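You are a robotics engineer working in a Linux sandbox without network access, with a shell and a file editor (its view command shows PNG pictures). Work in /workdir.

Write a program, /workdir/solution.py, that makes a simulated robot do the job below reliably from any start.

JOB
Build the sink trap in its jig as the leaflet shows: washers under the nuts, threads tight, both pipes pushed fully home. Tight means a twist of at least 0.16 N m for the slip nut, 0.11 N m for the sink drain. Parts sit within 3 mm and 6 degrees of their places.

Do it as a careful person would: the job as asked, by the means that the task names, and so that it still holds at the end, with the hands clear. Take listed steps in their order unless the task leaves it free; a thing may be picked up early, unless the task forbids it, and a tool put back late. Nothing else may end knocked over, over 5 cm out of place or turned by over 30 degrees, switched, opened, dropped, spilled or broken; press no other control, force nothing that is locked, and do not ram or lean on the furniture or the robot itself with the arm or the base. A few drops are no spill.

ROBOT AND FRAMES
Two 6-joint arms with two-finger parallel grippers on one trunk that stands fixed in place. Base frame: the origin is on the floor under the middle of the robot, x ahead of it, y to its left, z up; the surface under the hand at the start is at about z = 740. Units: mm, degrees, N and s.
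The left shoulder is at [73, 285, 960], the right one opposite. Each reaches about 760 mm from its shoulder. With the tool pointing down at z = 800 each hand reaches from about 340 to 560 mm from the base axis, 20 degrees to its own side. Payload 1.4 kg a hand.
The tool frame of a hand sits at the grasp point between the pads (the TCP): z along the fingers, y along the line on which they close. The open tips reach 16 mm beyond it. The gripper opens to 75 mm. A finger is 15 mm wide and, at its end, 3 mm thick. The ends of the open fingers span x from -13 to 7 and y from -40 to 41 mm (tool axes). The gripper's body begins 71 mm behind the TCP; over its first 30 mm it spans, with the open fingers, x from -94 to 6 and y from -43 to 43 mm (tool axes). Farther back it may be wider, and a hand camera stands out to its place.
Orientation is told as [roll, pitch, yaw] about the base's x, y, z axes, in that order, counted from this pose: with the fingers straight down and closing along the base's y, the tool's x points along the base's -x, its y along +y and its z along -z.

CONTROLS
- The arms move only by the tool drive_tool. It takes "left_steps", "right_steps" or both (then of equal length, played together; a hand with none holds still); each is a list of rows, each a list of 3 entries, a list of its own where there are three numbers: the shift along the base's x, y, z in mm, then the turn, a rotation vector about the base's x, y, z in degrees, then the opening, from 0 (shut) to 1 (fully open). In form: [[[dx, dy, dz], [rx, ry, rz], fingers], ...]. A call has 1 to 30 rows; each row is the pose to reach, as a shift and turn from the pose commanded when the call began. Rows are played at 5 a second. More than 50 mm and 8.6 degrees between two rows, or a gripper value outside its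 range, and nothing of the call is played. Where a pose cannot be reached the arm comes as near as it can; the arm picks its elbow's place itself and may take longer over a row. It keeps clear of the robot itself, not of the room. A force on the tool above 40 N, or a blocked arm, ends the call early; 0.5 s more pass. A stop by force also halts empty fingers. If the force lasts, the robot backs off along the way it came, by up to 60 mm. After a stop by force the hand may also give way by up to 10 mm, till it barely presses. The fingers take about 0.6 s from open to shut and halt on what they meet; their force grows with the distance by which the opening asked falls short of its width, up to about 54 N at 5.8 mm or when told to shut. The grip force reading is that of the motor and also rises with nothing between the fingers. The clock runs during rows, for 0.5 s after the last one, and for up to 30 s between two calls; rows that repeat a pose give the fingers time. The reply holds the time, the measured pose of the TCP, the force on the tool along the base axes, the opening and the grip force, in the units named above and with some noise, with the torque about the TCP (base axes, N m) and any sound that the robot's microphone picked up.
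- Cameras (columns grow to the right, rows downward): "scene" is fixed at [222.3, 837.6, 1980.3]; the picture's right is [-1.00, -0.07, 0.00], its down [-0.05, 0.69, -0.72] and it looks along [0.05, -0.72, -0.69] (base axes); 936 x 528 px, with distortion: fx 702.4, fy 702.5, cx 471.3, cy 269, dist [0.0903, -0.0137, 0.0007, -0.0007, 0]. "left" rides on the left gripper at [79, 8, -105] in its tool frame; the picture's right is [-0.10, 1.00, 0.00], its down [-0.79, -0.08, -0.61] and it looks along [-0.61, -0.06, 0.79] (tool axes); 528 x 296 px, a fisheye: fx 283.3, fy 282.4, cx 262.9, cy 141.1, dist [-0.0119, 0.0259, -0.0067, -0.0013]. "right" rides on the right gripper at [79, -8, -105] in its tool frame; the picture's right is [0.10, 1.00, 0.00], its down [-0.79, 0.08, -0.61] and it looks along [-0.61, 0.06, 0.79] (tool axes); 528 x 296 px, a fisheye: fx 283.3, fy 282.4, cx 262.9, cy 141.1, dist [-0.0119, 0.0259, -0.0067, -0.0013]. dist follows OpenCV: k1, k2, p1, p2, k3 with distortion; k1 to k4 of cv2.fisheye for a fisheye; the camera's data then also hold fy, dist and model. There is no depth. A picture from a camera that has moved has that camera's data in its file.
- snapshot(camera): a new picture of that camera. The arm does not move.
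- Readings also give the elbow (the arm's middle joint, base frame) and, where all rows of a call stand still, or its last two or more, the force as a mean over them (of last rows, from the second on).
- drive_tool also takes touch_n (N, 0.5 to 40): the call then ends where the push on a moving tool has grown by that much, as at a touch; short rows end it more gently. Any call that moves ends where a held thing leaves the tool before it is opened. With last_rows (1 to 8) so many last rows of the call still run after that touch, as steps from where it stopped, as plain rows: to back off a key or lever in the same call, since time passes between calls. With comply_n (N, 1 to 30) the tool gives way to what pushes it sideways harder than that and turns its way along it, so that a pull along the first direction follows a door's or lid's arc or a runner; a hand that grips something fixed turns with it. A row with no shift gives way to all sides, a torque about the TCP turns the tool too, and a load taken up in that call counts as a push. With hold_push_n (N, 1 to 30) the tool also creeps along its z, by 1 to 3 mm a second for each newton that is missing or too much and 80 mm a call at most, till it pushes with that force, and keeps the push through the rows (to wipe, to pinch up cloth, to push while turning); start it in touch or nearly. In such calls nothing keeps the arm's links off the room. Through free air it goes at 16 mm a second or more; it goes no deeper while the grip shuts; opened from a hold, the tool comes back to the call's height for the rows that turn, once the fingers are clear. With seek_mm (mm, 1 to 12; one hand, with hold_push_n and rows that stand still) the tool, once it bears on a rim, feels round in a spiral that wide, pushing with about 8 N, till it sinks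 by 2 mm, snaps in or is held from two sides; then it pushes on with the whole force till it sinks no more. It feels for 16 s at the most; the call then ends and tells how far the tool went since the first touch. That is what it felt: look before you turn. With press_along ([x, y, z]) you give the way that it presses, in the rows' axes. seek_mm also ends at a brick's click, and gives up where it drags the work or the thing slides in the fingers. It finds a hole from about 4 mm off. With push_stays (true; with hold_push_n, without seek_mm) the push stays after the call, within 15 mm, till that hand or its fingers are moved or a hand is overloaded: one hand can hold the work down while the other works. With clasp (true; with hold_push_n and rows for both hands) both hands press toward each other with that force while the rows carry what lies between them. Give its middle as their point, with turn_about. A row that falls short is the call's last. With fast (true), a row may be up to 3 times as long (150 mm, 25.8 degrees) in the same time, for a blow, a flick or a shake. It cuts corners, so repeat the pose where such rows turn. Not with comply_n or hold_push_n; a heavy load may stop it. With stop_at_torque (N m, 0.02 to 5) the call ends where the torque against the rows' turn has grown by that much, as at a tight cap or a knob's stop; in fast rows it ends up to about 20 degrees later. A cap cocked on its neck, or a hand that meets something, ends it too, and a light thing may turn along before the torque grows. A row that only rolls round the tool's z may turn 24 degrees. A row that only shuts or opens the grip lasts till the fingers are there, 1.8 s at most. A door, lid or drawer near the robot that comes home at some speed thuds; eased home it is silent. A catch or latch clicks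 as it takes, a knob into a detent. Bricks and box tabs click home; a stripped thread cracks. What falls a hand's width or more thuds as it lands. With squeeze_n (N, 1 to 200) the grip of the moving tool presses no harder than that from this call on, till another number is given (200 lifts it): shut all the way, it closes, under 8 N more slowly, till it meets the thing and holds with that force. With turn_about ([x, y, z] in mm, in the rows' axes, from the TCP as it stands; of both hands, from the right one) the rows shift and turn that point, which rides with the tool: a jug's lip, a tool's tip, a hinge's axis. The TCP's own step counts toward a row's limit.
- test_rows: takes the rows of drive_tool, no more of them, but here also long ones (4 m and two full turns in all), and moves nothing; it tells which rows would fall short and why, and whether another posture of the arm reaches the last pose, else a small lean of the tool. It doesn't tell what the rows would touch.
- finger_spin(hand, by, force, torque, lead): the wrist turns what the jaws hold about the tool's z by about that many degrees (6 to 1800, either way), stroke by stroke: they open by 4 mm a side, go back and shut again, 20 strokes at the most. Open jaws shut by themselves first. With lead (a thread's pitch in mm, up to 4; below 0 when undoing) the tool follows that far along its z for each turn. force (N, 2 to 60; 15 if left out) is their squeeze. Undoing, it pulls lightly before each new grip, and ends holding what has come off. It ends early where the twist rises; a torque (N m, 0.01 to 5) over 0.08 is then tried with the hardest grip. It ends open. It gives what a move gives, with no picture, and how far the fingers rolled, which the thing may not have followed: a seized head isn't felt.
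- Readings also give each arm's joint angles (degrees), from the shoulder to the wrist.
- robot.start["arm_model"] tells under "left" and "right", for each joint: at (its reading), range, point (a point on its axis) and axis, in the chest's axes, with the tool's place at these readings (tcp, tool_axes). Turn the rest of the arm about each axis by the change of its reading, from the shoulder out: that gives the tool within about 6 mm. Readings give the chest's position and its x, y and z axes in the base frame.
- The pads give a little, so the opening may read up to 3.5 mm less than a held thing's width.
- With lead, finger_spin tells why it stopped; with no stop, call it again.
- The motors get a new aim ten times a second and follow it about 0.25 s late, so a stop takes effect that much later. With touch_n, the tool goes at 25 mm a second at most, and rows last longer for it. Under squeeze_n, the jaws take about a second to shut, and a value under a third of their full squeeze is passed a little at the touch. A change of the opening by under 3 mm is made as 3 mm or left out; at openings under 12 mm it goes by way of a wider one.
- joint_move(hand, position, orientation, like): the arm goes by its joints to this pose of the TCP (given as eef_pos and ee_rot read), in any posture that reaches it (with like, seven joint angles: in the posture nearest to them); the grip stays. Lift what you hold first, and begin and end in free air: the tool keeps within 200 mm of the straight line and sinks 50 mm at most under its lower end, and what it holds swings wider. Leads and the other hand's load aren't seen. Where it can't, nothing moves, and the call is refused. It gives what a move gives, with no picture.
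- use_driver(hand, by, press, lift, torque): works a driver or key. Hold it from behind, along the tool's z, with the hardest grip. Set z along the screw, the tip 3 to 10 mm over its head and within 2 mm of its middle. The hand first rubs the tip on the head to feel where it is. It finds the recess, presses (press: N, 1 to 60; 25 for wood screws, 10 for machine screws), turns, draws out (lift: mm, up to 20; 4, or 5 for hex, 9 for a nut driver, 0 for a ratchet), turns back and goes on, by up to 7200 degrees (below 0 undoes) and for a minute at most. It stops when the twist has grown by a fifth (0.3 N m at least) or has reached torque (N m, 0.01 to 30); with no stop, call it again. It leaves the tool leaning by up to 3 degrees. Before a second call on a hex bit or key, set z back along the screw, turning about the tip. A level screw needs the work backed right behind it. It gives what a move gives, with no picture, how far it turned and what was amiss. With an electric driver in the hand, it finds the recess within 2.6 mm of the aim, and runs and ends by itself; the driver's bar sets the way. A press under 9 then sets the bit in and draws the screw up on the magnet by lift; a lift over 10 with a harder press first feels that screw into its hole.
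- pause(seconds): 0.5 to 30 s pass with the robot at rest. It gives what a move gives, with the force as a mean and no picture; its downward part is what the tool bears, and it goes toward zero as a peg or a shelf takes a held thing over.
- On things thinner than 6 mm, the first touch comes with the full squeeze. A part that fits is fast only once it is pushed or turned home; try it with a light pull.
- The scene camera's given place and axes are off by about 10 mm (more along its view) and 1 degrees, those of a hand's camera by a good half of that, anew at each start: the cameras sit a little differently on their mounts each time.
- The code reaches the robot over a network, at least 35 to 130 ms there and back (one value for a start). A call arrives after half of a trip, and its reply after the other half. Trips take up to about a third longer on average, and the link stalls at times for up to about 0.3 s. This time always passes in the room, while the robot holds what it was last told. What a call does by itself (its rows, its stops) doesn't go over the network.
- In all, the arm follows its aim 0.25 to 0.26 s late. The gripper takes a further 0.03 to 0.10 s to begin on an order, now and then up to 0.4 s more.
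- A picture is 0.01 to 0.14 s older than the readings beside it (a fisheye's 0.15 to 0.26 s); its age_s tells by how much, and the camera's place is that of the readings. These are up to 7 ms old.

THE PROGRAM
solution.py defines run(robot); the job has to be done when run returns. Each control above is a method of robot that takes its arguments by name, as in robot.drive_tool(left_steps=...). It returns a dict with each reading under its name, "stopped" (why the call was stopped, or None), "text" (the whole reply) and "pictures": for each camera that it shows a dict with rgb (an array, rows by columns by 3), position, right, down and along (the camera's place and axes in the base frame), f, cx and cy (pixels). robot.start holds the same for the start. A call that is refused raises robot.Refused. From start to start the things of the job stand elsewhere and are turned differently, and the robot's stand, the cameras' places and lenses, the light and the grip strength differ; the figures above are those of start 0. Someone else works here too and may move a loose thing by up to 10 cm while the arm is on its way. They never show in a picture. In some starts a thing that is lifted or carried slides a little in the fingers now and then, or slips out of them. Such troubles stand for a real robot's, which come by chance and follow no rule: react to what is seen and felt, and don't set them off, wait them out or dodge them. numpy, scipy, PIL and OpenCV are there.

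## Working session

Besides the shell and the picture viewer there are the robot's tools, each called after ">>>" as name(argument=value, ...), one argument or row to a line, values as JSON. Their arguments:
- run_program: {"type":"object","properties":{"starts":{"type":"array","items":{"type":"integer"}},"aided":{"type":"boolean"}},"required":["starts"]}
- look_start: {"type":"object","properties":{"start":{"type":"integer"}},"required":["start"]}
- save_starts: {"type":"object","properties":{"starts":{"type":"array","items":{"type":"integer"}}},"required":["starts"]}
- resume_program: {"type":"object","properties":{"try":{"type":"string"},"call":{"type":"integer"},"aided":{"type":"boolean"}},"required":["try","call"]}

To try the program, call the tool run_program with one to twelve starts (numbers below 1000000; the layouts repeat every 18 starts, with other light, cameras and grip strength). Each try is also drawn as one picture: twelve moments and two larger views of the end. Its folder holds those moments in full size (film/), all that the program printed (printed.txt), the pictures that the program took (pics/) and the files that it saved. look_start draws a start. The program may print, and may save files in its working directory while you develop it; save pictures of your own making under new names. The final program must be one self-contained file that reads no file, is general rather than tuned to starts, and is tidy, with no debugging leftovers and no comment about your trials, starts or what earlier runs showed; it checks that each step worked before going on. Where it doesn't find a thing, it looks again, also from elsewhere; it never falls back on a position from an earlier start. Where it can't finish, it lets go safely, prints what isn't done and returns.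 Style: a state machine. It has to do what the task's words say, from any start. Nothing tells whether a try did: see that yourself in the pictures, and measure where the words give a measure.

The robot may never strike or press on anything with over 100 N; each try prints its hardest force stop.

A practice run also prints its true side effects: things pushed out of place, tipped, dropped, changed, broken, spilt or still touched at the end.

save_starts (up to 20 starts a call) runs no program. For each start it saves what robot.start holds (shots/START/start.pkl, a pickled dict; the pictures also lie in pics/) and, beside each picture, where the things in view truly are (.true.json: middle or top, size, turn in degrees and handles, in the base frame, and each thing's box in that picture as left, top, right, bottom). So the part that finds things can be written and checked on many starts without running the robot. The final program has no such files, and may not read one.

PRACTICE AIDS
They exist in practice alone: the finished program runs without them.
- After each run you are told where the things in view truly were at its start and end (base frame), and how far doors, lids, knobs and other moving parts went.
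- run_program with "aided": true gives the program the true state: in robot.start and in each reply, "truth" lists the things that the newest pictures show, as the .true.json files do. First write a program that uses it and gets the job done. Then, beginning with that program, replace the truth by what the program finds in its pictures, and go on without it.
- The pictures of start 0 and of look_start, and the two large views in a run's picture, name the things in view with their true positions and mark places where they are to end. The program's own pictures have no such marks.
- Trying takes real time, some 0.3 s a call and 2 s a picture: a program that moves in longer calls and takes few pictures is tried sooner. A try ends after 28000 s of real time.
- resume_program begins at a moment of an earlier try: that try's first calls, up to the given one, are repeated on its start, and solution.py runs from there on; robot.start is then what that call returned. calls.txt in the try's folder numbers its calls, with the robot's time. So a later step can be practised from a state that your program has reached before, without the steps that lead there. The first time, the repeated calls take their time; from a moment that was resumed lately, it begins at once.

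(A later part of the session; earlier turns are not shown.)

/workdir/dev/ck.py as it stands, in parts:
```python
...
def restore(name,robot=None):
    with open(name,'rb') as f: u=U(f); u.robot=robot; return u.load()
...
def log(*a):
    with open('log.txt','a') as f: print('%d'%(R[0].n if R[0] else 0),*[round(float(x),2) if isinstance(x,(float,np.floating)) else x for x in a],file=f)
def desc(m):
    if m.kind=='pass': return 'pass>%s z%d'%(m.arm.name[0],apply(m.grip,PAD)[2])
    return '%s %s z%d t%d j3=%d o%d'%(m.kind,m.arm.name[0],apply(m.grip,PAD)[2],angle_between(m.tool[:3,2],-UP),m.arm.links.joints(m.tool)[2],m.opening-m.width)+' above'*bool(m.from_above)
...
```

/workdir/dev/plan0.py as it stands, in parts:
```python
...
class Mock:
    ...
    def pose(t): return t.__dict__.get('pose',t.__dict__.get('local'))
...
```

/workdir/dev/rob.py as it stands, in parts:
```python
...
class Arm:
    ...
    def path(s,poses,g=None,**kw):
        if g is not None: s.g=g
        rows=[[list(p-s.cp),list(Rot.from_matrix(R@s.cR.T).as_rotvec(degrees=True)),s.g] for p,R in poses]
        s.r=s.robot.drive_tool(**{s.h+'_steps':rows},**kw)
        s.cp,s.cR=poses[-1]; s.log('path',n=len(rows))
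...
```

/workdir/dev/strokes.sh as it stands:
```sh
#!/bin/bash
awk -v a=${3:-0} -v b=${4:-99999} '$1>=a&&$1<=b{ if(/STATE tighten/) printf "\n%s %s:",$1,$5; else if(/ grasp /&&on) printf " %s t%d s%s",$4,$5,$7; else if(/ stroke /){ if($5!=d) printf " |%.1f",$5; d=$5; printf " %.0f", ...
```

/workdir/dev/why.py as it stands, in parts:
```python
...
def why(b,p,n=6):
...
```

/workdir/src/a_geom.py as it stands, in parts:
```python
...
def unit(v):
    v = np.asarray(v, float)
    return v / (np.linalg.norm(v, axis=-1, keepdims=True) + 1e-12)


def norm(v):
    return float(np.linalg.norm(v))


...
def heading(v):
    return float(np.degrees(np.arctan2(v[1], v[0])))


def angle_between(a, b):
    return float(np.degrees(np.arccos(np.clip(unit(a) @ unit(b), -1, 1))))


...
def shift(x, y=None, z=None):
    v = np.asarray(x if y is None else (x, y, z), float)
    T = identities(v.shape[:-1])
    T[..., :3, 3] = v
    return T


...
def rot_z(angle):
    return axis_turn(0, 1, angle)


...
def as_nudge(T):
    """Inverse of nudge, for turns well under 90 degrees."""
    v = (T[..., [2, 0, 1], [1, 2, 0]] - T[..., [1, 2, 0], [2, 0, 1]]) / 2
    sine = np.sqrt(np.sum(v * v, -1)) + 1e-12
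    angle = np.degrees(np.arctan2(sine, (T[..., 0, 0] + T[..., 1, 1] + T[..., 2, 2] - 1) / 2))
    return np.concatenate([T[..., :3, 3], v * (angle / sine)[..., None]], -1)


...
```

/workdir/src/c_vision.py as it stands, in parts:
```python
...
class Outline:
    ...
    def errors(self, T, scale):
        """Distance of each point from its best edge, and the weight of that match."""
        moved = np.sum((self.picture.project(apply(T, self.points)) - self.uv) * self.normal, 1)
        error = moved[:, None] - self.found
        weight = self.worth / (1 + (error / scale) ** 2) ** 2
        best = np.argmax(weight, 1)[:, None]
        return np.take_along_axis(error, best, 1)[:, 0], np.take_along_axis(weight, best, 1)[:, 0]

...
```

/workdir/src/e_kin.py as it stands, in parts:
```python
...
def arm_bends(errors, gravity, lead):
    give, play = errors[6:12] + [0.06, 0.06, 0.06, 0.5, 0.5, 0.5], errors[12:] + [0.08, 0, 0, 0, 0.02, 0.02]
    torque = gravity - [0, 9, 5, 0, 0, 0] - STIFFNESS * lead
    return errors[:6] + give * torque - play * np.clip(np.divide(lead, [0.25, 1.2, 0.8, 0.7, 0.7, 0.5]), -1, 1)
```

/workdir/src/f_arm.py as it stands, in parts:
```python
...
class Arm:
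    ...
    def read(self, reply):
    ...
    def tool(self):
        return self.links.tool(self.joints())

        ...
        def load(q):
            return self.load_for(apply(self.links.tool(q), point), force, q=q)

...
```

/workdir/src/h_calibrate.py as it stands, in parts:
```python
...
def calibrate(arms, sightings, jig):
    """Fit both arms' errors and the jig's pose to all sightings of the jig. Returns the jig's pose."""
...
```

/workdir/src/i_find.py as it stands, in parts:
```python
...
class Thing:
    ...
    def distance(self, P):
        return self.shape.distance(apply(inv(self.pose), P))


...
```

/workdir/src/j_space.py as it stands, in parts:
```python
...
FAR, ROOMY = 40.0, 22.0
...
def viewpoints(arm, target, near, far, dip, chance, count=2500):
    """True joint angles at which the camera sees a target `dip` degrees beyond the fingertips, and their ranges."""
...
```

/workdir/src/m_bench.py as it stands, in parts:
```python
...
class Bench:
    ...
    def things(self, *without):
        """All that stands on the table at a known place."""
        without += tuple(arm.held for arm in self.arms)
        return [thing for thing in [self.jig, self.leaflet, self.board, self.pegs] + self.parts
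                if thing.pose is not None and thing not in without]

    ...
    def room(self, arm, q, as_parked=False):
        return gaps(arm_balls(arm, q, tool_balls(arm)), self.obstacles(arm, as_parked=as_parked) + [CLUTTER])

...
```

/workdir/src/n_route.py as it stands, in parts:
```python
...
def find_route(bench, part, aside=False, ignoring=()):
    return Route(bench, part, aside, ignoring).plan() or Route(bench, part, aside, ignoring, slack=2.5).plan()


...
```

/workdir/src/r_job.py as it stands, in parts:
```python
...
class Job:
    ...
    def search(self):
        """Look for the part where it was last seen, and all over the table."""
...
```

```bash
cd /workdir; cat > dev/t1.py <<'E'
from ck import *
job,st=restore(glob.glob('/workdir/runs/063_start35/ck_727_look*')[0])
b=job.bench; p=job.part; target=p.middle
arm=b.arms[1]
Q,r=viewpoints(arm,p.middle,170,450,8,b.chance)
o=np.argsort(r); ok=b.room(arm,Q[o],True)>ROOMY+8
print(ROOMY,np.flatnonzero(ok)[:20], r[o][np.flatnonzero(ok)[:20]])
c=collections.Counter()
for i in o[ok][:300]:
    eye=(arm.links.tool(Q[i])@arm.seat)[:3,3]
    sight = np.linspace(target + 35 * unit(eye - target), eye, 40)
    c[tuple(t.name for t in b.things() if norm(t.middle - target) > 30 and t.distance(sight).min()<=9)]+=1
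print(c)
E
cd dev; python t1.py; sed -n 1,132p ../src/j_space.py
```

```text
22.0 [417 421 431 439 445 449 450 456 459 465 466 468 471 474 478 496 497 499 504 508] [228.53 229.62 231.23 231.88 232.38 233.03 233.07 233.56 234.38 235.51 235.52 235.68 236.38 236.72 237.55 240.29 240.29 240.63 241.41 241.9 ]
Counter({(): 300})


# ---------------------------------------------------------------- keeping clear of things

FAR, ROOMY = 40.0, 22.0
LEVERS = np.radians([650.0, 600.0, 450.0, 260.0, 200.0, 110.0])  # mm that the hand moves for a degree of each joint
LINK_BALLS = {1: [(0, 0, 80, 42), (0, 0, 140, 40), (0, 0, 200, 40), (0, 0, 264, 46)],
              2: [(-45, 0, 55, 40), (-60, 0, 105, 36), (-60, 0, 150, 36), (-60, 0, 195, 36), (-60, 0, 245, 46)],
              3: [(0, 0, 37, 40), (0, 0, 74, 46)]}
TRUNK = Thing('trunk', Shape([Box((-90, -440, 805), (168, 440, 905)), Box((-110, -65, 890), (20, 65, 1600))], (0, 0, 900), 700, 5.0),
              pose=IDENTITY)


def moved_balls(T, balls):
    balls = np.asarray(balls, float)
    P = apply(T, balls[:, :3])
    return np.concatenate([P, np.broadcast_to(balls[:, 3:], P.shape[:-1] + (1,))], -1)


def load_balls(thing, hold):
    """Balls that cover a thing held at pose `hold` in the tool's frame."""
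    P = thing.shape.surface(14.0 if thing.shape.radius > 40 else 10.0)
    return moved_balls(hold, np.hstack([P, np.ones((len(P), 1))]))


def tool_balls(arm, opening=None):
    """Balls, in the tool's frame, that cover the hand and what it holds now."""
    balls = hand_balls(arm.side, arm.opening if opening is None else opening)
    return balls if arm.held is None else np.vstack([balls, load_balls(arm.held, arm.hold)])


def arm_balls(arm, q, on_tool):
    """The balls of the links, then those on the tool, in the base frame, for true joint angles q."""
    F = arm.links.frames(q)
    return np.concatenate([moved_balls(F[k], balls) for k, balls in LINK_BALLS.items()] + [moved_balls(F[-1], on_tool)], -2)


def ball_thing(balls):
    middle = balls[:, :3].mean(0)
    radius = np.max(np.linalg.norm(balls[:, :3] - middle, axis=1) + balls[:, 3])
    return Thing('arm', Shape([Balls(balls)], middle, radius, 2.0), pose=IDENTITY)


def ball_things(balls):
    """An arm's balls as two obstacles: its links and its hand."""
    return [ball_thing(group) for group in np.split(balls, [sum(map(len, LINK_BALLS.values()))])]


def gaps_to_each(balls, things):
    """The least distance, up to FAR, from each set of balls to the table and to each of the things."""
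    P, r = balls[..., :3], balls[..., 3]
    each = [np.min(P[..., 2] - TABLE_Z - r, -1)]
    for thing in things:
        gap, near = np.full(r.shape, FAR), np.linalg.norm(P - thing.middle, axis=-1) - r < thing.shape.radius + FAR
        if near.any():
            gap[near] = thing.distance(P[near]) - r[near]
        each.append(gap.min(-1))
    return np.minimum(each, FAR)


def gaps(balls, things):
    return gaps_to_each(balls, things).min(0)


def ball_gap(some, others):
    some, others = some.reshape(-1, 4), others.reshape(-1, 4)
    return (cdist(some[:, :3], others[:, :3]) - some[:, 3:] - others[:, 3]).min()


def travel(a, b):
    """A measure, in mm, of the way between two sets of joint angles."""
    return np.linalg.norm((np.asarray(b) - a) * LEVERS, axis=-1)


def cheapest_route(start, moves, is_goal, effort=4000):
    """Best-first search that tests a move only once it looks best. Returns the moves' details, or None.

    moves(state) yields (cost, estimate of the rest, next state, test); test() gives None or (further cost, detail).
    """
    order = itertools.count()
    heap, reached = [(0.0, next(order), 0.0, start, None, [])], set()
    while heap and effort > 0:
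        estimate, _, cost, state, test, route = heapq.heappop(heap)
        if state in reached:
            continue
        if test is not None:
            effort -= 1
            result = test()
            if result is not None:
                heapq.heappush(heap, (estimate + result[0], next(order), cost + result[0], state, None, route + [result[1]]))
        elif is_goal(state):
            return route
        else:
            reached.add(state)
            for step, rest, following, test in moves(state):
                heapq.heappush(heap, (cost + step + rest, next(order), cost + step, following, test, route))
    return None


def find_path(arm, start, goal, on_tool, things, room, slope, chance):
    """Joint angles to pass through from start to goal, keeping `room` from all things.

    From those that are nearer than that at one of the ends, the way has to draw off at least at this slope.
    """
    ends = np.array([start, goal])
    tight = gaps_to_each(arm_balls(arm, ends, on_tool), things) - 1.5
    tools = arm.links.tool(ends)
    backed = [shift(0, 0, up) @ tools @ shift(0, 0, -back) for up, back in ((30, 0), (60, 0), (0, 50), (40, 40), (110, 0), (80, 60), (170, 50))]
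    homes = [[q[0], *HOME[1:]] for q in ends] + [[q[0], -25, 90, *q[3:]] for q in ends]
    centres = np.vstack([ends, homes])
    scattered = centres[chance.integers(len(centres), size=60)] + chance.normal(size=(60, 6)) * [15, 15, 15, 20, 20, 30]
    vias = np.vstack([arm.links.joints(np.vstack(backed)), homes, scattered])
    vias = vias[joint_margin(vias) > 3]
    nodes = np.vstack([ends, vias[gaps(arm_balls(arm, vias, on_tool), things) > room]])

    def test(i, j):
        Q = np.linspace(nodes[i], nodes[j], int(travel(nodes[i], nodes[j]) / 12) + 2)
        needed = np.minimum(room, np.min(tight[..., None] + slope * travel(ends[:, None], Q), 1))
        return (0.0, nodes[j]) if np.all(gaps_to_each(arm_balls(arm, Q, on_tool), things) > needed) else None

    def moves(i):
        for j, (step, rest) in enumerate(zip(travel(nodes[i], nodes), travel(nodes[1], nodes))):
            yield step + 40, rest, j, functools.partial(test, i, j)

    return cheapest_route(0, moves, lambda i: i == 1, 300)


def outward(azimuth, tilt, roll=0.0):
    """Orientation of a tool that leans from straight down toward an azimuth."""
    return rot_z(azimuth) @ rot_y(-np.asarray(tilt, float)) @ TOOL_DOWN @ rot_z(roll)
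```

```bash
cd /workdir; cat dev/why.py; grep STOCK runs/063_start29/log.txt | head -2; grep STOCK runs/063_start28/log.txt | head -3;  cat src/d_hand.py | sed -n 1,60p
```

```text
from plan0 import *
def why(b,p,n=6):
    things=b.things(p)+[TRUNK]; out=[]
    for arm in b.arms:
        tools=p.pose@p.spins@p.grips[:,None]; Q=arm.links.joints(tools); m=joint_margin(Q)
        ok=np.argwhere(m>0); print(arm.name,'reachable',len(ok),'best margin %.1f'%np.nanmax(m))
        for g,s in ok:
            T=tools[g,s]; each=gaps_to_each(arm_balls(arm,Q[g,s],hand_balls(arm.side,min(p.widths[g]+8,75))),things)
            ml,mb=(joint_margin(arm.links.joints(U)) for U in (shift(30*UP)@T,drawn_back(T)))
            out.append((min(each.min(),m[g,s]),arm.name,'tilt %d z%d'%(angle_between(T[:3,2],-UP),apply(p.grips[g],PAD)[2]),Q[g,s].round(0),'margins %.1f %.1f %.1f'%(m[g,s],ml,mb),'gap %.1f'%each.min(),(['table']+[t.name for t in things])[each.argmin()]))
    for o in sorted(out,key=lambda o:-o[0])[:n]: print('  ',*o[1:])
if __name__=='__main__':
  for s,k in ((9,9),(15,3),(22,5),(15,8)):
    b=load(str(s)).bench; print(s,b.parts[k].name,b.parts[k].middle,'jig',b.jig.pose[:3,3],heading(b.jig.pose[:3,0])); why(b,b.parts[k])
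129 STOCK board:399,-396,747/0 bend:541,67,760/86 washe:369,-319,766/0 washe:365,-389,766/0 nut:732,55,750/0 nut:360,-1,750/0 tailp:492,-148,766/89 arm:495,-624,755/90 flang:434,236,748/0 gaske:360,-459,766/0 drain:572,365,759/0 strai:446,-447,770/0
427 STOCK board:399,-396,747/0 nut:731,54,750/0 nut:360,-1,750/0 tailp:253,-143,756/89 arm:495,-624,755/90 flang:434,236,748/0 gaske:360,-459,766/0 drain:572,365,759/0 strai:446,-447,770/0
222 STOCK board:552,-472,747/0 bend:405,-80,760/87 washe:512,-399,766/0 washe:516,-469,766/0 nut:597,321,750/0 nut:528,144,750/0 tailp:694,-508,755/90 arm:505,-678,755/90 flang:430,221,748/0 gaske:521,-539,766/0 drain:698,-13,759/0 strai:428,-463,756/0
569 STOCK board:552,-472,747/0 nut:367,137,750/0 nut:528,144,750/0 tailp:694,-508,755/90 arm:505,-678,755/90 flang:430,221,748/0 gaske:521,-539,766/0 drain:698,-13,759/0 strai:428,-463,756/0
959 STOCK board:552,-472,747/0 tailp:694,-508,755/89 arm:505,-678,755/90 flang:430,221,748/0 gaske:521,-539,766/0 drain:698,-13,759/0 strai:428,-463,756/0


# ---------------------------------------------------------------- the gripper
# Finger points are (x, u, z) in the tool's frame, with u counted outward from the pad.

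FULL_OPENING = 75.0
FINGER_TIP = [(-17.6, 0.5, 1.9), (-4.4, 0.1, 14.5), (7.4, 0.5, 16.0), (6.5, 3.0, 14.5), (6.65, 7.65, -12.5)]
FINGER_EDGES = {-1: [(-46.6, 1.9, -35.6)] + FINGER_TIP + [(6.4, 23.7, -50.1), (3.8, 25.7, -63.0)],
                1: [(-55.2, 1.8, -46.2)] + FINGER_TIP + [(7.1, 24.7, -55.1), (6.8, 25.0, -62.0)]}
SLIDER_EDGES = ([(7.25, -8.0, -64.9), (7.25, -33.0, -64.9)], [(3.3, -35.3, -65.1), (1.5, -35.3, -71.7)])
FINGER_BALLS = np.array([  # x, u, z, radius
    (5.3, 1.6, 14.3, 1.7), (1.0, 1.6, 14.0, 1.7), (-3.2, 1.6, 13.3, 1.7),
    (4.8, 2.1, 9.5, 2.2), (-1.5, 2.1, 9.0, 2.2), (-7.5, 2.1, 8.0, 2.2),
    (4.3, 2.7, 3.0, 2.7), (-5.0, 2.7, 2.5, 2.7), (-14.0, 2.7, 1.5, 2.7),
    (3.6, 3.5, -5.0, 3.5), (-8.0, 3.5, -5.0, 3.5), (-19.0, 3.5, -5.5, 3.5),
    (2.5, 4.6, -15.0, 4.7), (-11.0, 4.6, -15.0, 4.7), (-25.0, 4.6, -15.0, 4.7),
    (0.5, 7.0, -27.0, 7.5), (-16.0, 7.0, -27.0, 7.5), (-32.0, 7.0, -27.0, 7.5),
    (-2.0, 10.5, -41.0, 10.5), (-21.0, 10.5, -41.0, 10.5), (-40.0, 10.5, -41.0, 10.5),
    (-3.0, 14.0, -57.0, 14.0), (-29.0, 14.0, -57.0, 14.0), (-55.0, 14.0, -57.0, 14.0), (-78.0, 13.0, -68.0, 15.0)])
BODY_BALLS = np.array([(x, y, -78.0, 17.0) for x in (-82, -56, -30, -4) for y in (-32, -11, 11, 32)]
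                      + [(-44, 0, -105, 36), (-44, 0, -135, 36), (15, 0, -118, 15), (42, 0, -118, 14), (62, 0, -116, 14)])


def finger_points(points, side, finger, opening):
    P = np.array(points, float)
    P[..., 1] = side * finger * (P[..., 1] + opening / 2)
    return P


def nominal_seat(side):
    """The hand camera's pose in the tool's frame, as designed."""
    return shift(79, -8 * side, -105) @ rot_z(90 - 5.6 * side) @ rot_x(-37.75)


def finger_shape(side, opening):
    lines = [finger_points(FINGER_EDGES[finger], side, finger, opening) for finger in (-1, 1)]
    lines += [finger_points(edge, side, -1, opening) for edge in SLIDER_EDGES]
    return Shape([Lines(*map(list, lines))], (0, 0, -20), 1.0)


def hand_blocks(side, opening):
    """Corners of convex blocks that cover what the hand's own camera sees of it."""
    blocks = [[(x, y, z) for x in (-94, 9) for y in (-47, 47) for z in (-71, -100)],
              finger_points([(x, u, z) for x in (-15, 7.5) for u in (-35.5, 25) for z in (-64.8, -80)], side, -1, opening),
              finger_points([(x, u, z) for x in (-94, -70) for u in (-35.5, 25) for z in (-64.8, -80)], side, 1, opening)]
    for finger, edge in FINGER_EDGES.items():
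        blocks.append(finger_points(FINGER_TIP, side, finger, opening))
        upper = edge[:2] + edge[5:] + [(-70, 2, -63), (-70, 25, -63), (7, 25, -72), (7, 3, -63)]
        blocks.append(finger_points(upper, side, finger, opening))
    return [np.array(block, float) for block in blocks]


@functools.lru_cache(maxsize=200)
def hand_balls(side, opening):
    """Balls (x, y, z, radius) that cover the gripper and its camera."""
    fingers = [finger_points(FINGER_BALLS, side, finger, opening) for finger in (-1, 1)]
    return np.vstack(fingers + [BODY_BALLS, [(83, -8 * side, -110, 24)]])
```

```bash
cd /workdir/dev; cat plan0.py; cat > t1.py <<'E'
from why import *
for s,n,k in ((29,334,3),(28,873,5)):
    job,st=restore(glob.glob('/workdir/runs/063_start%d/ck_%d_plan*'%(s,n))[0]); b=job.bench; p=job.part
    print(s,p.name,p.middle,p.pose[:3,2],'leaflet',b.leaflet.pose[:3,3],heading(b.leaflet.pose[:3,0])); why(b,p,8)
E
python t1.py
```

```text
from ck import *
class Mock:
    Refused=KeyError
    start=pickle.load(open('/workdir/shots/0/start.pkl','rb'))
def fresh(old):
    job=Job(Mock()); b=job.bench
    def pose(t): return t.__dict__.get('pose',t.__dict__.get('local'))
    for n in ('jig','leaflet','board','pegs'): getattr(b,n).pose=pose(getattr(old,n))
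    for p,o in zip(b.parts,old.parts): p.pose=pose(o)
    b.pegs.pose=b.board.pose@rot_z(0 if b.board.pose[:3,0]@b.jig.pose[:3,0]>0 else 180)
    b.bare_spots=old.bare_spots
    for a in b.arms: a.q=a.command=PARKED.copy()
    return job
def load(s):
    f=glob.glob(f'/workdir/runs/*_start{s}/ck_*_choose.pkl')
    if int(s)>17: return fresh(restore(min(f,key=lambda n:(-int(n.split('/')[3][:3]),int(n.split('_')[-2]))))[0].bench)
    return fresh(restore(f'plan{s}.pkl'))
def show(p,r,t): print('  %-11s %.1fs'%(p.name,time.time()-t),p.middle.round(0),' | '.join(desc(m) for m in r) if r else '**** NONE')
def plan_all(job,quiet=False):
    b=job.bench; t=time.time(); job.foresee(); print('  in the way',[p.name for p in job.in_the_way],'%.1fs'%(time.time()-t),'jig',b.jig.middle.round(0))
    for p in job.in_the_way:
        if p is b.parts[0]: continue
        t=time.time(); r=find_route(b,p,True); show(p,r,t)
        if r: p.pose=r[-1].tool@inv(r[-1].grip); print('      ->',p.middle.round(0))
    for p in b.parts:
        t=time.time(); r=find_route(b,p)
        if not(quiet and r): show(p,r,t)
        p.mark(True,p.goal()); p.done=True
if __name__=='__main__':
  for s in sys.argv[1:]: print(s); plan_all(load(s),int(s)>17)
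29 slip nut [732.23  55.91 750.  ] [ 0. -0.  1.] leaflet [ 737.53 -233.59  740.  ] -77.25477866484823
left reachable 42 best margin 37.6
right reachable 0 best margin -0.0
   left tilt 59 z15 [17. 84. 35.  1. 77. -8.] margins 13.4 15.3 41.5 gap -23.3 table
   left tilt 59 z15 [19. 82. 40. -2. 87. -2.] margins 17.9 19.6 44.5 gap -23.3 table
   left tilt 59 z15 [22. 83. 39. -1. 98.  4.] margins 16.6 18.4 43.6 gap -23.3 table
   left tilt 59 z15 [ 24.  87.  30.   5. 108.  11.] margins 8.4 10.7 38.8 gap -23.3 table
   left tilt 67 z15 [ 14.  84.  42. -11.  64. -12.] margins 19.7 22.5 44.3 gap -42.2 table
   left tilt 67 z15 [ 17.  81.  50. -17.  75.  -6.] margins 27.9 30.3 50.1 gap -42.2 table
   left tilt 67 z15 [ 19.  79.  53. -20.  87.  -1.] margins 31.0 33.2 51.2 gap -42.2 table
   left tilt 67 z15 [ 22.  80.  52. -19.  98.   4.] margins 30.1 32.4 50.9 gap -42.2 table
28 tailpiece [ 694.6  -508.63  755.99] [-0.54 -0.84 -0.  ] leaflet [ 725.11 -289.39  740.  ] -94.4597972360598
left reachable 0 best margin -250.5
right reachable 906 best margin 41.4
   right tilt 45 z35 [-22.  85.  23.  38.  58. -79.] margins 0.8 -3.5 23.7 gap -0.6 table
   right tilt 38 z38 [-22.  72.  53.  16.  90.  99.] margins 19.0 19.0 19.0 gap -1.8 table
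   right tilt 38 z37 [-19.  72.  52.  19.  99. 101.] margins 17.0 17.0 16.4 gap -2.0 table
   right tilt 40 z38 [-24.  74.  52.  14.  81.  97.] margins 20.7 20.7 21.3 gap -2.1 table
   right tilt 38 z36 [-17.  73.  48.  23. 107. 103.] margins 14.7 14.7 13.4 gap -2.4 table
   right tilt 38 z33 [-12.  78.  39.  25.  95. -74.] margins 16.7 16.0 36.6 gap -2.4 table
   right tilt 43 z39 [-26.  77.  48.  15.  72.  96.] margins 22.2 22.2 23.4 gap -2.5 table
   right tilt 40 z36 [-14.  77.  40.  31. 116. 106.] margins 11.8 11.8 9.8 gap -2.7 table
```

>>> save_starts(
  starts=[28,29],
)

```text
shots/28: start.pkl, pics/000_scene.true.json, pics/000_right.true.json, pics/000_left.true.json
shots/29: start.pkl, pics/000_scene.true.json, pics/000_right.true.json, pics/000_left.true.json
```

```bash
cd /workdir/dev; cat > t1.py <<'E'
from ck import *
for s in (28,29):
    job,st=restore(sorted(glob.glob('/workdir/runs/063_start%d/ck_*_foresee*'%s))[0]); b=job.bench
    tr={}
    for f in glob.glob('/workdir/shots/%d/**/*.true.json'%s,recursive=True):
        d=json.load(open(f)); d=d if isinstance(d,list) else d.get('things',d)
        for t in d: tr[(t['name'],tuple(np.round(t['centre'])))]=np.array(t['centre'])
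    for p in [b.jig,b.board]+b.parts:
        c=[v for (n,_),v in tr.items() if n.split()[-1]==p.name.split()[-1]]
        if c and p.pose is not None:
            v=min(c,key=lambda v:norm(v-p.middle)); print(s,p.name,v.round(0),(p.middle-v).round(0))
    for a in b.arms: print(a.name,a.errors[:6],len([x for x in b.sightings if x.arm is a]))
E
sleep 5; python t1.py
```

```text
28 peg board [ 521. -485.  757.] [ 31.  13. -10.]
28 trap bend [386. -90. 760.] [19. 10.  1.]
28 slip washer [ 482. -412.  767.] [30. 12. -0.]
28 slip washer [ 485. -482.  767.] [32. 12. -0.]
28 slip nut [588. 303. 750.] [ 9. 18.  0.]
28 slip nut [513. 128. 750.] [16. 17.  0.]
28 tailpiece [ 655. -520.  756.] [40. 11. -0.]
28 wall arm [ 464. -682.  756.] [42.  3. -0.]
28 wall flange [413. 211. 748.] [17. 11.  0.]
28 gasket [ 489. -552.  767.] [33. 12. -0.]
28 sink drain [673. -35. 759.] [25. 21.  1.]
28 strainer [ 396. -471.  757.] [32.  8. -0.]
left [-1.81  0.42 -0.61 -2.57  1.06  1.27] 10
right [ 1.3   0.45 -1.2  -5.55 -0.15  1.74] 10
29 peg board [ 404. -379.  757.] [ -4. -17. -10.]
29 trap bend [531.  85. 760.] [ 10. -17.   1.]
29 slip washer [ 371. -303.  767.] [ -1. -16.  -0.]
29 slip washer [ 369. -373.  767.] [ -4. -16.  -0.]
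29 slip nut [710.  82. 750.] [ 22. -26.   0.]
29 slip nut [347.  16. 750.] [ 13. -17.   0.]
29 tailpiece [ 482. -127.  768.] [ 11. -22.  -2.]
29 wall arm [ 504. -594.  756.] [ -8. -31.  -0.]
29 wall flange [409. 251. 748.] [ 25. -15.   0.]
29 gasket [ 368. -443.  767.] [ -7. -16.  -0.]
29 sink drain [541. 382. 759.] [ 31. -16.   1.]
29 strainer [ 448. -424.  771.] [ -1. -23.  -0.]
left [ 2.18  1.01 -2.19 -4.53  0.62 -1.29] 7
right [-1.84  0.02 -0.15 -0.91  2.13 -2.45] 12
```

```bash
cd /workdir/dev; cat > t1.py <<'E'
from why import *
job,st=restore(glob.glob('/workdir/runs/063_start29/ck_334_plan*')[0]); b=job.bench; p=job.part
for x,y in ((720,70),(710,82),(700,85),(690,90)):
    p.pose=shift(x,y,740); print(x,y,norm([x-60,y-300])); why(b,p,3)
    r=find_route(b,p); print(r and [desc(m) for m in r])
print(sorted(set(np.round([angle_between(g[:3,2],-UP) for g in p.grips]))))
E
python t1.py; cat ../src/h_calibrate.py | sed -n 1,110p
```

```text
720 70 698.9277502002622
left reachable 61 best margin 41.9
right reachable 4 best margin 8.0
   left tilt 52 z15 [19. 82. 34. 11. 89. -1.] margins 12.2 12.6 39.5 gap -4.3 table
   left tilt 52 z15 [17. 84. 30. 14. 80. -8.] margins 8.2 8.6 37.3 gap -4.3 table
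   left tilt 52 z15 [21. 84. 31. 13. 99.  7.] margins 9.4 9.8 37.9 gap -4.3 table
None
710 82 685.5829636156371
left reachable 72 best margin 46.1
right reachable 7 best margin 11.7
   left tilt 52 z15 [ 22.  79.  39.  11. 107.  14.] margins 17.5 17.7 40.4 gap -4.3 table
   left tilt 52 z15 [ 14.  81.  36.  13.  70. -16.] margins 14.4 14.6 38.3 gap -4.3 table
   left tilt 52 z15 [18. 76. 47.  4. 89. -1.] margins 24.9 25.2 46.4 gap -4.3 table
None
700 85 675.148131894031
left reachable 81 best margin 48.2
right reachable 12 best margin 19.1
   left tilt 45 z15 [17. 83. 27. 25. 81. -9.] margins 5.0 3.0 33.0 gap 3.9 table
   left tilt 45 z15 [20. 82. 29. 24. 97.  7.] margins 7.2 5.6 34.1 gap 3.9 table
   left tilt 45 z15 [18. 81. 32. 22. 89. -1.] margins 9.6 8.2 35.4 gap 3.9 table
['pick l z15 t45 j3=31 o22', 'place l z15 t43 j3=52 o22']
690 90 664.0783086353597
left reachable 85 best margin 50.2
right reachable 20 best margin 24.0
   left tilt 45 z15 [ 15.  80.  33.  25.  73. -18.] margins 10.9 9.5 33.8 gap 3.9 table
   left tilt 45 z15 [18. 75. 43. 16. 89. -1.] margins 21.5 20.7 41.6 gap 3.9 table
   left tilt 45 z15 [ 21.  79.  36.  22. 105.  15.] margins 14.3 13.1 36.0 gap 3.9 table
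['pick l z15 t45 j3=43 o22', 'place l z15 t43 j3=52 o22']
[np.float64(0.0), np.float64(8.0), np.float64(15.0), np.float64(23.0), np.float64(30.0), np.float64(38.0), np.float64(45.0), np.float64(53.0), np.float64(60.0), np.float64(68.0), np.float64(75.0), np.float64(83.0), np.float64(90.0), np.float64(97.0), np.float64(105.0), np.float64(112.0), np.float64(120.0), np.float64(127.0), np.float64(135.0), np.float64(142.0), np.float64(150.0), np.float64(157.0), np.float64(165.0), np.float64(172.0), np.float64(180.0)]


# ---------------------------------------------------------------- colours and calibration

HUES = np.array([(-0.24, -0.13), (0.0, 0.0), (0.24, -0.42), (0.33, -0.24), (-0.3, 0.28), (0.7, -0.1)], np.float32)


def colours(picture):
    """Each pixel's colour class, with the grey gripper as the white balance."""
    light = np.log(cv2.GaussianBlur(picture.rgb.astype(np.float32), (0, 0), 0.8) + 4)
    hue = np.dstack([light[..., 0] - light[..., 1], light[..., 2] - light[..., 1]])
    hue -= np.median(hue[picture.whole & ~picture.free], 0)
    kind = np.argmin(np.sum((hue[:, :, None] - HUES) ** 2, -1), -1).astype(np.uint8)
    table = light[..., 1][(kind == TABLE) & picture.free]
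    light = light[..., 1] - np.median(table if len(table) > 500 else light[..., 1])
    timber = (kind == WOOD) | (kind == BROWN)
    kind[timber] = np.where(light[timber] - 0.8 * (hue[..., 1][timber] + 0.33) > -0.15, WOOD, BROWN)
    kind[~picture.free] = UNKNOWN
    return kind


def seat_camera(arm, pictures):
    """Find how the camera sits on the hand from the edges of the open fingers, in the mean of several pictures."""
    mean = copy.copy(pictures[0])
    mean.rgb, mean.free = np.mean([p.rgb for p in pictures], 0), mean.whole
    nominal, fingers, found = nominal_seat(arm.side), finger_shape(arm.side, mean.opening), []
    spread = np.array([4, 4, 7, 0.35, 0.35, 0.35])
    for depth in (-14, -7, 0, 7, 14):
        start = inv(nominal @ shift(0, 0, depth))
        outline = Outline(mean, fingers, start)
        x = np.append(apply(inv(nominal), (0, 0, -10)) - apply(slid(outline, start, 32)[0], (0, 0, -10)), np.zeros(3))
        for stages in ((8, 5, 3), (2, 2)):
            outline = Outline(mean, fingers, inv(nominal @ nudge(x)))
            x, _ = fit(lambda x: [inv(nominal @ nudge(x))], [outline], spread, stages, x)
        found.append((outline.support(inv(nominal @ nudge(x))), nominal @ nudge(x)))
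    support, arm.seat = max(found, key=lambda pair: pair[0])
    return support


class Sighting:
    """The jig's pose in one picture, with the weight that each direction of it deserves."""
    ARM_NOISE = np.array([0.5, 0.5, 0.5, 0.12, 0.12, 0.12])

    def __init__(self, picture, T, information):
        self.arm, self.q, self.lead, self.T = picture.arm, picture.q, picture.lead, T
        self.gravity = self.arm.links.gravity(self.q)
        chain = np.stack([1e3 * as_nudge(inv(T) @ nudge(1e-3 * e) @ T) for e in np.eye(6)], 1)
        covariance = 2 * np.linalg.inv(information) + chain @ np.diag(self.ARM_NOISE ** 2) @ chain.T
        self.weights = np.linalg.cholesky(np.linalg.inv(covariance)).T


def sight_jig(picture, guesses, others=()):
    """Fit the jig from each guess of its pose in the camera's frame. Returns the best support and its sighting."""
    best = 0.0, None
    for T, stages in guesses:
        for reaches in stages:
            outline = Outline(picture, JIG, T, others)
            x, information = fit(lambda x: [T @ nudge(x)], [outline], [20, 20, 20, 5, 5, 5], reaches)
            T = T @ nudge(x)
        support = outline.support(T) * min(1.0, outline.count / 120)
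        if support > best[0]:
            best = support, Sighting(picture, T, information)
    return best


def search_jig(picture):
    """Look for the jig round the largest brown patch that lies on the table."""
    kind = colours(picture)
    count, labels, stats, _ = cv2.connectedComponentsWithStats((kind == BROWN).astype(np.uint8))
    for label in 1 + np.argsort(-stats[1:, cv2.CC_STAT_AREA])[:2]:
        patch = labels == label
        border = (cv2.dilate(patch.astype(np.uint8), np.ones((15, 15), np.uint8)) > 0) & ~patch
        if patch.sum() < 700 or np.mean(kind[border] == TABLE) < 0.25 or np.mean(picture.free[border]) < 0.75:
            continue
        middle = np.median(picture.on_level(np.argwhere(patch)[:, ::-1], TABLE_Z + 25), 0) - 25 * UP
        trials = []
        for yaw in heading(middle) - 90 + np.arange(-72, 73, 9):
            T = inv(picture.pose) @ shift(middle) @ rot_z(yaw)
            outline = Outline(picture, JIG, T, spacing=5)
            if outline.count > 30:
                T = slid(outline, T, 24)[0]
                trials.append((outline.match_at(T, np.zeros((1, 2)))[0], T))
        trials.sort(key=lambda pair: -pair[0])
        return sight_jig(picture, [(T, ((10, 8, 6), (5, 3, 2))) for _, T in trials[:3]])
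    return 0.0, None


def calibrate(arms, sightings, jig):
    """Fit both arms' errors and the jig's pose to all sightings of the jig. Returns the jig's pose."""
    groups = [[s for s in sightings if s.arm is arm] for arm in arms]
    stacks = [[np.array([getattr(s, key) for s in group]) for key in ('q', 'gravity', 'lead', 'T', 'weights')] for group in groups]
    level = shift(jig[0, 3], jig[1, 3], TABLE_Z) @ rot_z(heading(jig[:3, 0]))

    def misses(x):
        pose, rows = level @ shift(x[:3]) @ rot_z(x[3]), [x[:4] / [200, 200, 0.4, 30]]
        for arm, errors, (q, gravity, lead, T, weights) in zip(arms, x[4:].reshape(2, -1), stacks):
            rows.append(errors / ARM_ERROR_SPREAD)
            if len(q):
                camera = arm.links.tool(q + arm_bends(errors, gravity, lead)) @ arm.seat
                miss = (weights @ as_nudge(inv(camera @ T) @ pose)[..., None])[..., 0]
                rows.append((miss / (1 + np.sum(miss ** 2, 1, keepdims=True) / 40) ** 0.25).ravel())
        return np.concatenate(rows)

    x = least_squares(misses, np.concatenate([np.zeros(4)] + [arm.errors for arm in arms]), method='lm',
                      x_scale=np.concatenate([[5, 5, 0.4, 1], ARM_ERROR_SPREAD, ARM_ERROR_SPREAD]), ftol=1e-4).x
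    for arm, errors in zip(arms, x[4:].reshape(2, -1)):
        arm.errors = errors
    return level @ shift(x[:3]) @ rot_z(x[3])
```

```bash
cd /workdir/dev; cat > t1.py <<'E'
from ck import *
import core,re
data=[]
for d in sorted(glob.glob('/workdir/runs/06[23]_start*')):
    f=sorted(glob.glob(d+'/ck_*_foresee*')+glob.glob(d+'/ck_*_choose*'),key=os.path.getmtime)
    m=[re.search(r'\] bend (-?\d+) (-?\d+) (\d+) y(-?\d+) t(\d+)',l) for l in open(d+'/log.txt') if 'EXAMINED trap bend' in l]
    m=[x for x in m if x and int(x[5])<3]
    if not f or not m: continue
    job,st=restore(f[0]); data.append((d[-7:],job.bench,np.array([float(m[0][1]),float(m[0][2])]),float(m[0][4])))
print(len(data))
base=core.ARM_ERROR_SPREAD.copy()
for sp in ([2.5]*6,[1,1,1,2.5,2.5,2.5],[.5,.5,.5,2.5,2.5,2.5],[.25,.25,.25,2.5,2.5,2.5]):
    core.ARM_ERROR_SPREAD[:6]=sp; E=[];O=[];res=[]
    for n,b,xy,yaw in data:
        T=calibrate(b.arms,b.sightings,b.jig.pose); E.append([*(T[:2,3]-xy),(heading(T[:3,0])-yaw+180)%360-180]); O+=[a.errors[:6] for a in b.arms]
        r=[s.weights@as_nudge(inv(s.arm.links.tool(s.q+arm_bends(s.arm.errors,s.gravity,s.lead))@s.arm.seat@s.T)@T) for s in b.sightings]; res.append(np.sum(np.square(r)))
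    E=np.array(E);O=np.array(O); print(sp,'err mean',E.mean(0),'sd',E.std(0),'offsets mean',O.mean(0),'sd',O.std(0),'chi2',np.median(res))
E
python t1.py
```

```text
12
[2.5, 2.5, 2.5, 2.5, 2.5, 2.5] err mean [ 0.52 -3.43 -0.7 ] sd [12.7  11.21  1.46] offsets mean [-0.04  0.35 -0.29 -0.58  0.47 -0.46] sd [1.49 0.39 0.72 2.54 1.28 2.3 ] chi2 148.34069538514717
[1, 1, 1, 2.5, 2.5, 2.5] err mean [ 0.53 -3.19 -0.66] sd [12.45 10.82  1.4 ] offsets mean [-0.02  0.31 -0.23 -0.6   0.47 -0.45] sd [1.44 0.35 0.63 2.56 1.28 2.3 ] chi2 148.27862267622828
[0.5, 0.5, 0.5, 2.5, 2.5, 2.5] err mean [ 0.57 -2.67 -0.58] sd [11.87  9.92  1.25] offsets mean [ 0.01  0.24 -0.12 -0.63  0.48 -0.42] sd [1.31 0.29 0.47 2.58 1.27 2.3 ] chi2 153.4549884520208
[0.25, 0.25, 0.25, 2.5, 2.5, 2.5] err mean [ 0.71 -1.79 -0.45] sd [10.94  8.38  1.02] offsets mean [ 0.07  0.16 -0.02 -0.64  0.47 -0.38] sd [1.07 0.26 0.27 2.58 1.27 2.32] chi2 171.67085000364767
```

```bash
cd /workdir/dev; cat > t2.py <<'E'
exec(open('t1.py').read().split('print(len')[0])
for n,b,xy,yaw in data:
    out=[]
    def misses(x,free):
        pose=shift(xy[0]+x[0],xy[1]+x[1],740+x[2])@rot_z(yaw+x[3]); rows=[x[:4]/([200,200,.4,30] if free else [1,1,.4,1])]
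        for arm,errors in zip(b.arms,x[4:].reshape(2,-1)):
            rows.append(errors/ARM_ERROR_SPREAD)
            for s in b.sightings:
                if s.arm is arm:
                    m=s.weights@as_nudge(inv(arm.links.tool(s.q+arm_bends(errors,s.gravity,s.lead))@arm.seat@s.T)@pose); rows.append(m/(1+m@m/40)**.25)
        return np.concatenate(rows)
    r=[least_squares(misses,np.concatenate([np.zeros(4)]+[a.errors for a in b.arms]),args=(f,),method='lm',ftol=1e-4) for f in (1,0)]
    print(n,'chi %.0f %.0f'%(2*r[0].cost,2*r[1].cost),'jig',r[0].x[[0,1,3]].round(0),r[1].x[[0,1,3]].round(0),r[1].x[4:].reshape(2,-1)[:,:6].round(1).tolist())
E
python t2.py
```

```text
start27 chi 51 68 jig [-2.  5.  0.] [-2.  3. -0.] [[-1.0, 1.0, -0.9, 1.8, -1.1, -4.2], [-0.5, -0.3, 0.6, -0.4, -1.4, 2.8]]
start28 chi 154 617 jig [28. 14.  2.] [14.  1.  0.] [[-0.3, 0.4, -0.5, -2.6, 1.1, 1.5], [0.0, -2.2, 3.0, -6.8, -0.3, 1.7]]
start29 chi 177 428 jig [ 10. -22.  -2.] [ 6. -8. -1.] [[1.6, -1.2, 0.9, -4.8, 0.7, -0.3], [-0.0, 0.2, -0.4, -0.9, 2.1, -2.4]]
start30 chi 139 146 jig [-3. -2. -0.] [-2. -1. -0.] [[1.7, 0.2, -0.2, -0.4, 4.2, -1.4], [-0.6, 0.8, -0.6, 0.9, -0.8, -2.3]]
start31 chi 170 188 jig [ 2. -5. -1.] [ 2. -3. -0.] [[0.4, 0.1, 0.1, -1.6, 0.8, -0.6], [0.0, -0.3, 0.6, -0.9, 0.8, -0.5]]
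start32 chi 59 74 jig [1. 5. 1.] [1. 3. 0.] [[-0.4, 0.4, -0.3, 0.2, -0.3, -3.2], [0.5, -0.3, 0.5, -1.4, 0.6, 0.9]]
start33 chi 57 78 jig [ 2. -5. -1.] [ 2. -3. -1.] [[0.5, -0.2, 0.3, -1.6, 0.2, -0.6], [-0.9, 0.6, -0.7, 1.0, -0.7, 0.2]]
start34 chi 164 425 jig [ 11. -21.  -2.] [ 6. -8. -1.] [[1.9, -1.9, 2.6, -5.2, 0.6, 0.2], [-0.6, 0.6, -0.6, 0.1, 1.0, -4.3]]
start35 chi 111 271 jig [-15.   2.  -0.] [-10.   4.   0.] [[-0.8, 1.0, -0.2, 3.8, 0.5, -0.6], [-0.0, 0.4, 0.1, 2.0, -0.9, 3.6]]
start36 chi 159 424 jig [-23. -19.  -4.] [-9. -2. -0.] [[2.1, -2.1, 2.7, -5.2, -0.2, 0.6], [0.4, 0.4, 0.2, 1.2, 1.9, 4.1]]
start41 chi 112 147 jig [5. 6. 0.] [4. 3. 0.] [[0.8, 0.3, -0.5, -0.8, 2.4, -2.9], [0.5, -0.1, 0.0, -1.7, 0.4, -0.7]]
start43 chi 176 265 jig [-11.   2.  -0.] [-8.  1. -0.] [[-0.3, 1.0, -0.7, 2.5, 0.2, -2.3], [-0.5, 1.7, -1.7, 4.7, 0.6, 3.6]]
```

```bash
cd /workdir; for f in runs/06[123]_start*/log.txt; do awk -v n=$(basename $(dirname $f)) '/STATE/{if(on) print n, s; on=/set_on_thread/; s=$5":"; prev=""} on&&/ look /{ if(prev ~ /advance/) s=s" "$4"("$6")"; else s=s" ."} {if($0 !~ /#gauge/) prev=$0}' $f; done | sed 's/_start/ /' | cut -c1-150
```

```text
063 27 nut: . . -7.9(0.9) -7.8(0.7)
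063 27 nut: . . . -19.2(1.6) . -6.5(0.3) -5.9(0.8)
063 27 drain: . . . -5.1(1.8) -2.2(1.4)
063 28 nut: . . . . -7.4(0.7) -7.4(0.5)
063 28 nut: . . -6.8(0.8) -5.9(1.2)
063 30 nut: . . -7.3(0.4) -6.2(0.3)
063 30 nut: . . . -7.6(0.9) -7.3(0.5)
063 31 nut: . . -17.9(1.8) . . -19.0(0.7) -8.2(0.4) -5.3(1.0)
063 31 nut: . . . -7.2(0.5) -6.1(0.1)
063 31 drain: . . . . -11.7(1.0) . . -10.6(0.9) . . . -6.4(2.9) -8.7(3.8)
063 32 nut: . . . -7.3(0.7) -5.6(1.2)
063 32 nut: . . -8.1(0.2) -7.1(0.4)
063 33 nut: . . . -7.7(0.7) -5.5(0.7)
063 33 nut: . . . -5.8(0.2) -5.5(0.8)
063 33 drain: . . . . -5.1(1.0) 0.4(0.2)
063 34 nut: . . -7.1(0.4) -6.9(0.6)
063 34 nut: . . -6.3(0.2) -6.2(0.4)
063 35 nut: . . . . -7.4(0.6) -6.5(1.0)
063 35 nut: . . . -6.4(0.5) -6.4(0.6)
063 36 nut: . . -8.9(0.0) -7.9(1.0) -8.2(0.8)
063 36 nut: . . -10.6(0.4) -10.2(0.9) . -10.2(1.1) . -10.4(0.7) -10.6(0.6) . . -11.6(0.6) -10.1(1.6) . . -10.2(1.2) . . -8.9(0.5) -8.8(0.6) . . . -9.0
063 41 nut: . . -6.1(0.6) -5.9(0.6)
063 41 nut: . . -16.2(1.0) . -12.5(1.3) . . -9.6(0.5) -10.3(1.7) . -11.0(1.6) . -11.4(1.3) . -7.0(0.8) -6.2(0.7)
063 43 nut: . . -6.3(0.1) -6.2(0.0)
063 43 nut: . . -8.8(0.5) -6.9(0.6) -6.6(0.5)
063 43 drain: . . -13.8(1.4) . . -13.5(0.2) -13.4(0.4) . -12.3(0.2) -9.8(0.1) . -6.1(1.8) -5.5(5.2)
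```

```bash
cd /workdir; for s in 27 31 33 35 36 43; do echo -n "== $s"; dev/strokes.sh 063 $s | cut -c1-330; done
```

```text
== 27
447 nut: right t28 s90 |-6.1 8 9 |-5.5 12 8 |-4.8 9 5 |-4.2 9 11 |-3.7 10 13 |-3.1 11 10 |-2.4 12 6 |-1.4 9 8 |-0.8 9 12 |-0.4 15 30 |0.4 70
592 nut: right t13 s150 |-6.4 9 8 9 |-6.2 6 8 8 |-5.8 7 10 4 |-5.0 11 10 8 |-3.8 9 8 8 |-2.5 9 9 35 |-1.5 48
1178 drain: right t49 s120 |-0.9 9 10 4 |-1.9 9 8 7 |-2.2 10 11 12 |-2.0 10 9 6 |-1.9 3 6 10 |-1.4 6 8 11 |-1.0 8 9 7 |-0.6 5 6 8 |-0.2 10 9 9 |0.2 52 |0.4 60
== 31
361 nut: right t27 s90 |-5.7 13 11 |-5.6 11 7 |-5.1 10 10 |-4.5 8 7 |-4.0 12 11 |-3.2 12 6 |-2.5 13 10 |-1.6 11 7 |-1.2 13 8 |-0.5 11 27 |0.1 49 |0.2 64
524 nut: right t26 s120 |-6.8 11 9 7 |-6.1 9 8 13 |-5.3 7 8 6 |-7.3 9 6 10 |-4.0 10 8 7 |-3.0 10 12 10 |-1.7 8 13 7 |-1.1 14 44 |-0.4 50
1609 drain: right t37 s90 |-7.5 7 6 |-7.9 7 9 |-7.9 10 10 |-8.1 6 5 |-8.2 9 10 |-8.2 9 5 |-8.2 3 7 10 9 |-8.3 8 5 |-8.2 8 8 |-8.4 3 8 |-8.2 7 11 |-8.3 40 |-8.4 49
== 33
425 nut: right t44 s90 |-5.9 9 8 |-5.4 7 7 |-4.9 12 10 |-4.5 11 10 |-3.9 9 9 |-3.4 7 10 |-2.7 8 8 |-2.0 13 9 |-1.5 11 10 |-0.8 9 26 |-0.2 58 |-0.2 49
571 nut: right t34 s90 |-6.7 8 8 |-6.0 7 6 |-5.3 7 8 |-4.7 6 11 |-4.1 8 10 |-3.4 3 8 |-2.8 9 13 |-2.3 7 9 |-1.7 8 10 |-1.0 9 27 |-0.4 28 29 |-0.3 45
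1261 drain: left t66 s90 |-0.8 10 13 |-0.6 7 1 |-0.1 6 9 |-0.2 6 9 |0.0 9 9 |0.1 2 6 |0.0 9 8 |-0.1 8 6 |0.0 9 5 |0.2 10 9 |0.2 7 6 |0.3 6 5 |0.3 10 32 |0.3 19 |0.2 32
== 35
412 nut: right t13 s150 |-6.8 7 8 4 |-6.2 7 3 5 |-5.2 8 13 9 |-4.2 10 10 7 |-3.2 10 7 7 |-2.5 9 10 34 |-1.3 48
522 nut: right t11 s150 |-7.9 8 5 9 |-7.3 9 8 5 |-6.3 8 7 8 |-5.0 9 11 8 |-4.1 9 5 8 |-3.5 6 8 44 |-2.3 27 |-2.2 30
604 nut: right t15 s120 |-2.0 25(w48) STOP
626 nut: right t2 s150 |-2.6 24(w47) STOP
649 nut: right t6 s150 |-3.5 48 |-3.4 53
682 nut: right t12 s150 |-2.1 6(w39) STOP
704 nut: right t34 s150 |-1.1 43 |-1.0 54
== 36
388 nut: right t13 s150 |-7.6 7 9 9 |-6.7 10 10 7 |-5.6 8 8 6 |-4.5 7 6 5 |-3.2 8 9 3 |-2.3 10 13 36 |-1.2 28 |-1.1 23 |-1.1 28 0(w39) STOP
480 nut: right t9 s90 |-0.8 54 |-0.4 62
744 nut: right t17 s150
== 43
390 nut: left t29 s120 |-6.2 9 9 8 |-5.7 10 8 8 |-5.0 13 8 13 |-4.2 10 15 10 |-3.4 8 10 11 |-2.5 9 7 9 |-1.6 12 10 11 |-0.8 14 47 |-0.4 25 |-0.0 37
518 nut: left t29 s90 |-6.5 8 9 |-6.0 9 13 |-5.2 9 9 |-4.6 7 12 |-4.0 8 10 |-3.6 5 10 |-2.9 8 12 |-2.4 11 12 |-1.7 9 15 |-1.1 10 27 |-0.6 55 |-0.3 67
1105 drain: left t45 s90 |-3.9 6 12 |-4.0 6 10 |-3.6 12 10 |-3.4 6 9 |-2.9 10 5 |-2.7 6 8 |-2.6 10 6 |-2.0 7 5 |-1.6 5 4 |-1.6 7 4 |-1.4 6 8 |-1.4 8 14 |-1.3 40 |-1.3 43
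```

```bash
cd /workdir; for s in 27 33 43; do echo "== $s"; n=$(grep -m1 "STATE inspect" runs/063_start$s/log.txt | cut -d' ' -f1); awk -v a=$n '$1>=a' runs/063_start$s/log.txt | grep -v "#watched\|STATE recover" | sed 's/drift.*//; s/washer [0-9./]* //g; s/ cpu.*//; s/  */ /g' | grep -v "#gauge" | cut -c1-130 | head -40; done
```

```text
== 27
1473 EXAMINED strainer 1.5 2.5 2.1 bend [-4.9 2.4 0.2 2. 4.3 0.7] strainer 506 -195 973 y116 t4
1473 STATE choose strainer t=2615
1473 STATE inspect strainer t=2615
1481 EXAMINED trap bend 0.4 0.8 4.4 bend [-4.8 1.4 -0.2 1.6 4.1 0. ] bend 509 -225 817 y-90 t4
1481 STATE stand_upright trap bend t=2643
1481 grasp 349.2 right 50.29 32 0
1492 TROUBLE the tailpiece is not to be seen between the fingers
1494 STATE choose trap bend t=2670
1494 STATE inspect trap bend t=2670
1504 EXAMINED trap bend 0.5 0.9 4.2 bend [-4.6 1.3 -0.4 1.7 3.8 -0.1] bend 509 -225 817 y-90 t4
1504 STATE stand_upright trap bend t=2703
1504 grasp 359.89 right 27.33 32 0
1514 TROUBLE the tailpiece is not to be seen between the fingers
1516 STATE choose trap bend t=2727
1516 STATE inspect trap bend t=2727
1516 path right 3 18 0.04
1526 EXAMINED trap bend 0.6 0.9 4.5 bend [-5. 1. -0.4 1.6 4.3 0. ] bend 509 -225 817 y-90 t4
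1526 STATE stand_upright trap bend t=2754
1526 grasp 351.66 left 94.72 32 0
1540 roll -3.71 3.92
1546 roll -1.04 1.07
1552 roll -0.91 0.91
1558 roll -0.77 0.79
1567 STATE inspect trap bend t=2806
1575 EXAMINED trap bend 0.4 0.2 1.6 bend [-1.5 -0.6 -0.4 -0.4 1.5 0.6] bend 510 -225 817 y-90 t1
1575 STATE finish trap bend t=2826
== 33
1437 EXAMINED strainer 1.6 2.2 2.2 bend [ 4.4 1.4 0.3 1.5 -4.5 0.4] strainer 505 29 966 y101 t5
1437 STATE choose strainer t=2350
1437 STATE inspect strainer t=2350
1442 EXAMINED trap bend 0.2 0.9 5.1 bend [ 5.4 1. 0.1 1.7 -4.8 0.3] bend 510 -25 817 y-90 t5
1442 STATE stand_upright trap bend t=2359
1442 grasp 358.2 left 51.46 32 0
1453 TROUBLE the tailpiece is not to be seen between the fingers
1455 STATE choose trap bend t=2385
1455 STATE inspect trap bend t=2385
1455 path left 2 22.0 0.12
1460 EXAMINED trap bend 0.4 1.1 5.2 bend [ 5.8 0.9 -0.2 1.6 -5. -0.1] bend 510 -25 817 y-90 t5
1460 STATE stand_upright trap bend t=2398
1460 grasp 358.01 left 65.93 32 0
1472 TROUBLE the fingers did not close on the tailpiece
1475 STATE choose trap bend t=2419
1475 STATE inspect trap bend t=2419
1481 EXAMINED trap bend 0.4 0.9 5.1 bend [ 5.6 0.9 -0.2 1.5 -4.9 -0. ] bend 510 -25 817 y-90 t5
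1481 STATE stand_upright trap bend t=2429
1481 grasp 358.06 left 70.63 32 0
1492 TROUBLE the fingers did not close on the tailpiece
1495 STATE choose trap bend t=2451
1495 STATE inspect trap bend t=2451
1501 EXAMINED trap bend 0.4 0.8 4.7 bend [ 5. 0.4 -0.2 1.1 -4.6 0. ] bend 510 -25 817 y-90 t5
1501 STATE finish trap bend t=2464
== 43
1261 EXAMINED strainer 1.4 1.3 1.3 bend [ 1.5 1.4 0.5 1.5 -1.4 0.8] strainer 505 119 969 y179 t2
1261 STATE choose strainer t=2112
1261 STATE inspect strainer t=2112
1266 EXAMINED trap bend -0.1 0.9 1.8 bend [ 1.3 0.4 0.1 1.3 -1.1 0.5] bend 510 75 817 y-90 t2
1266 STATE finish trap bend t=2122
```

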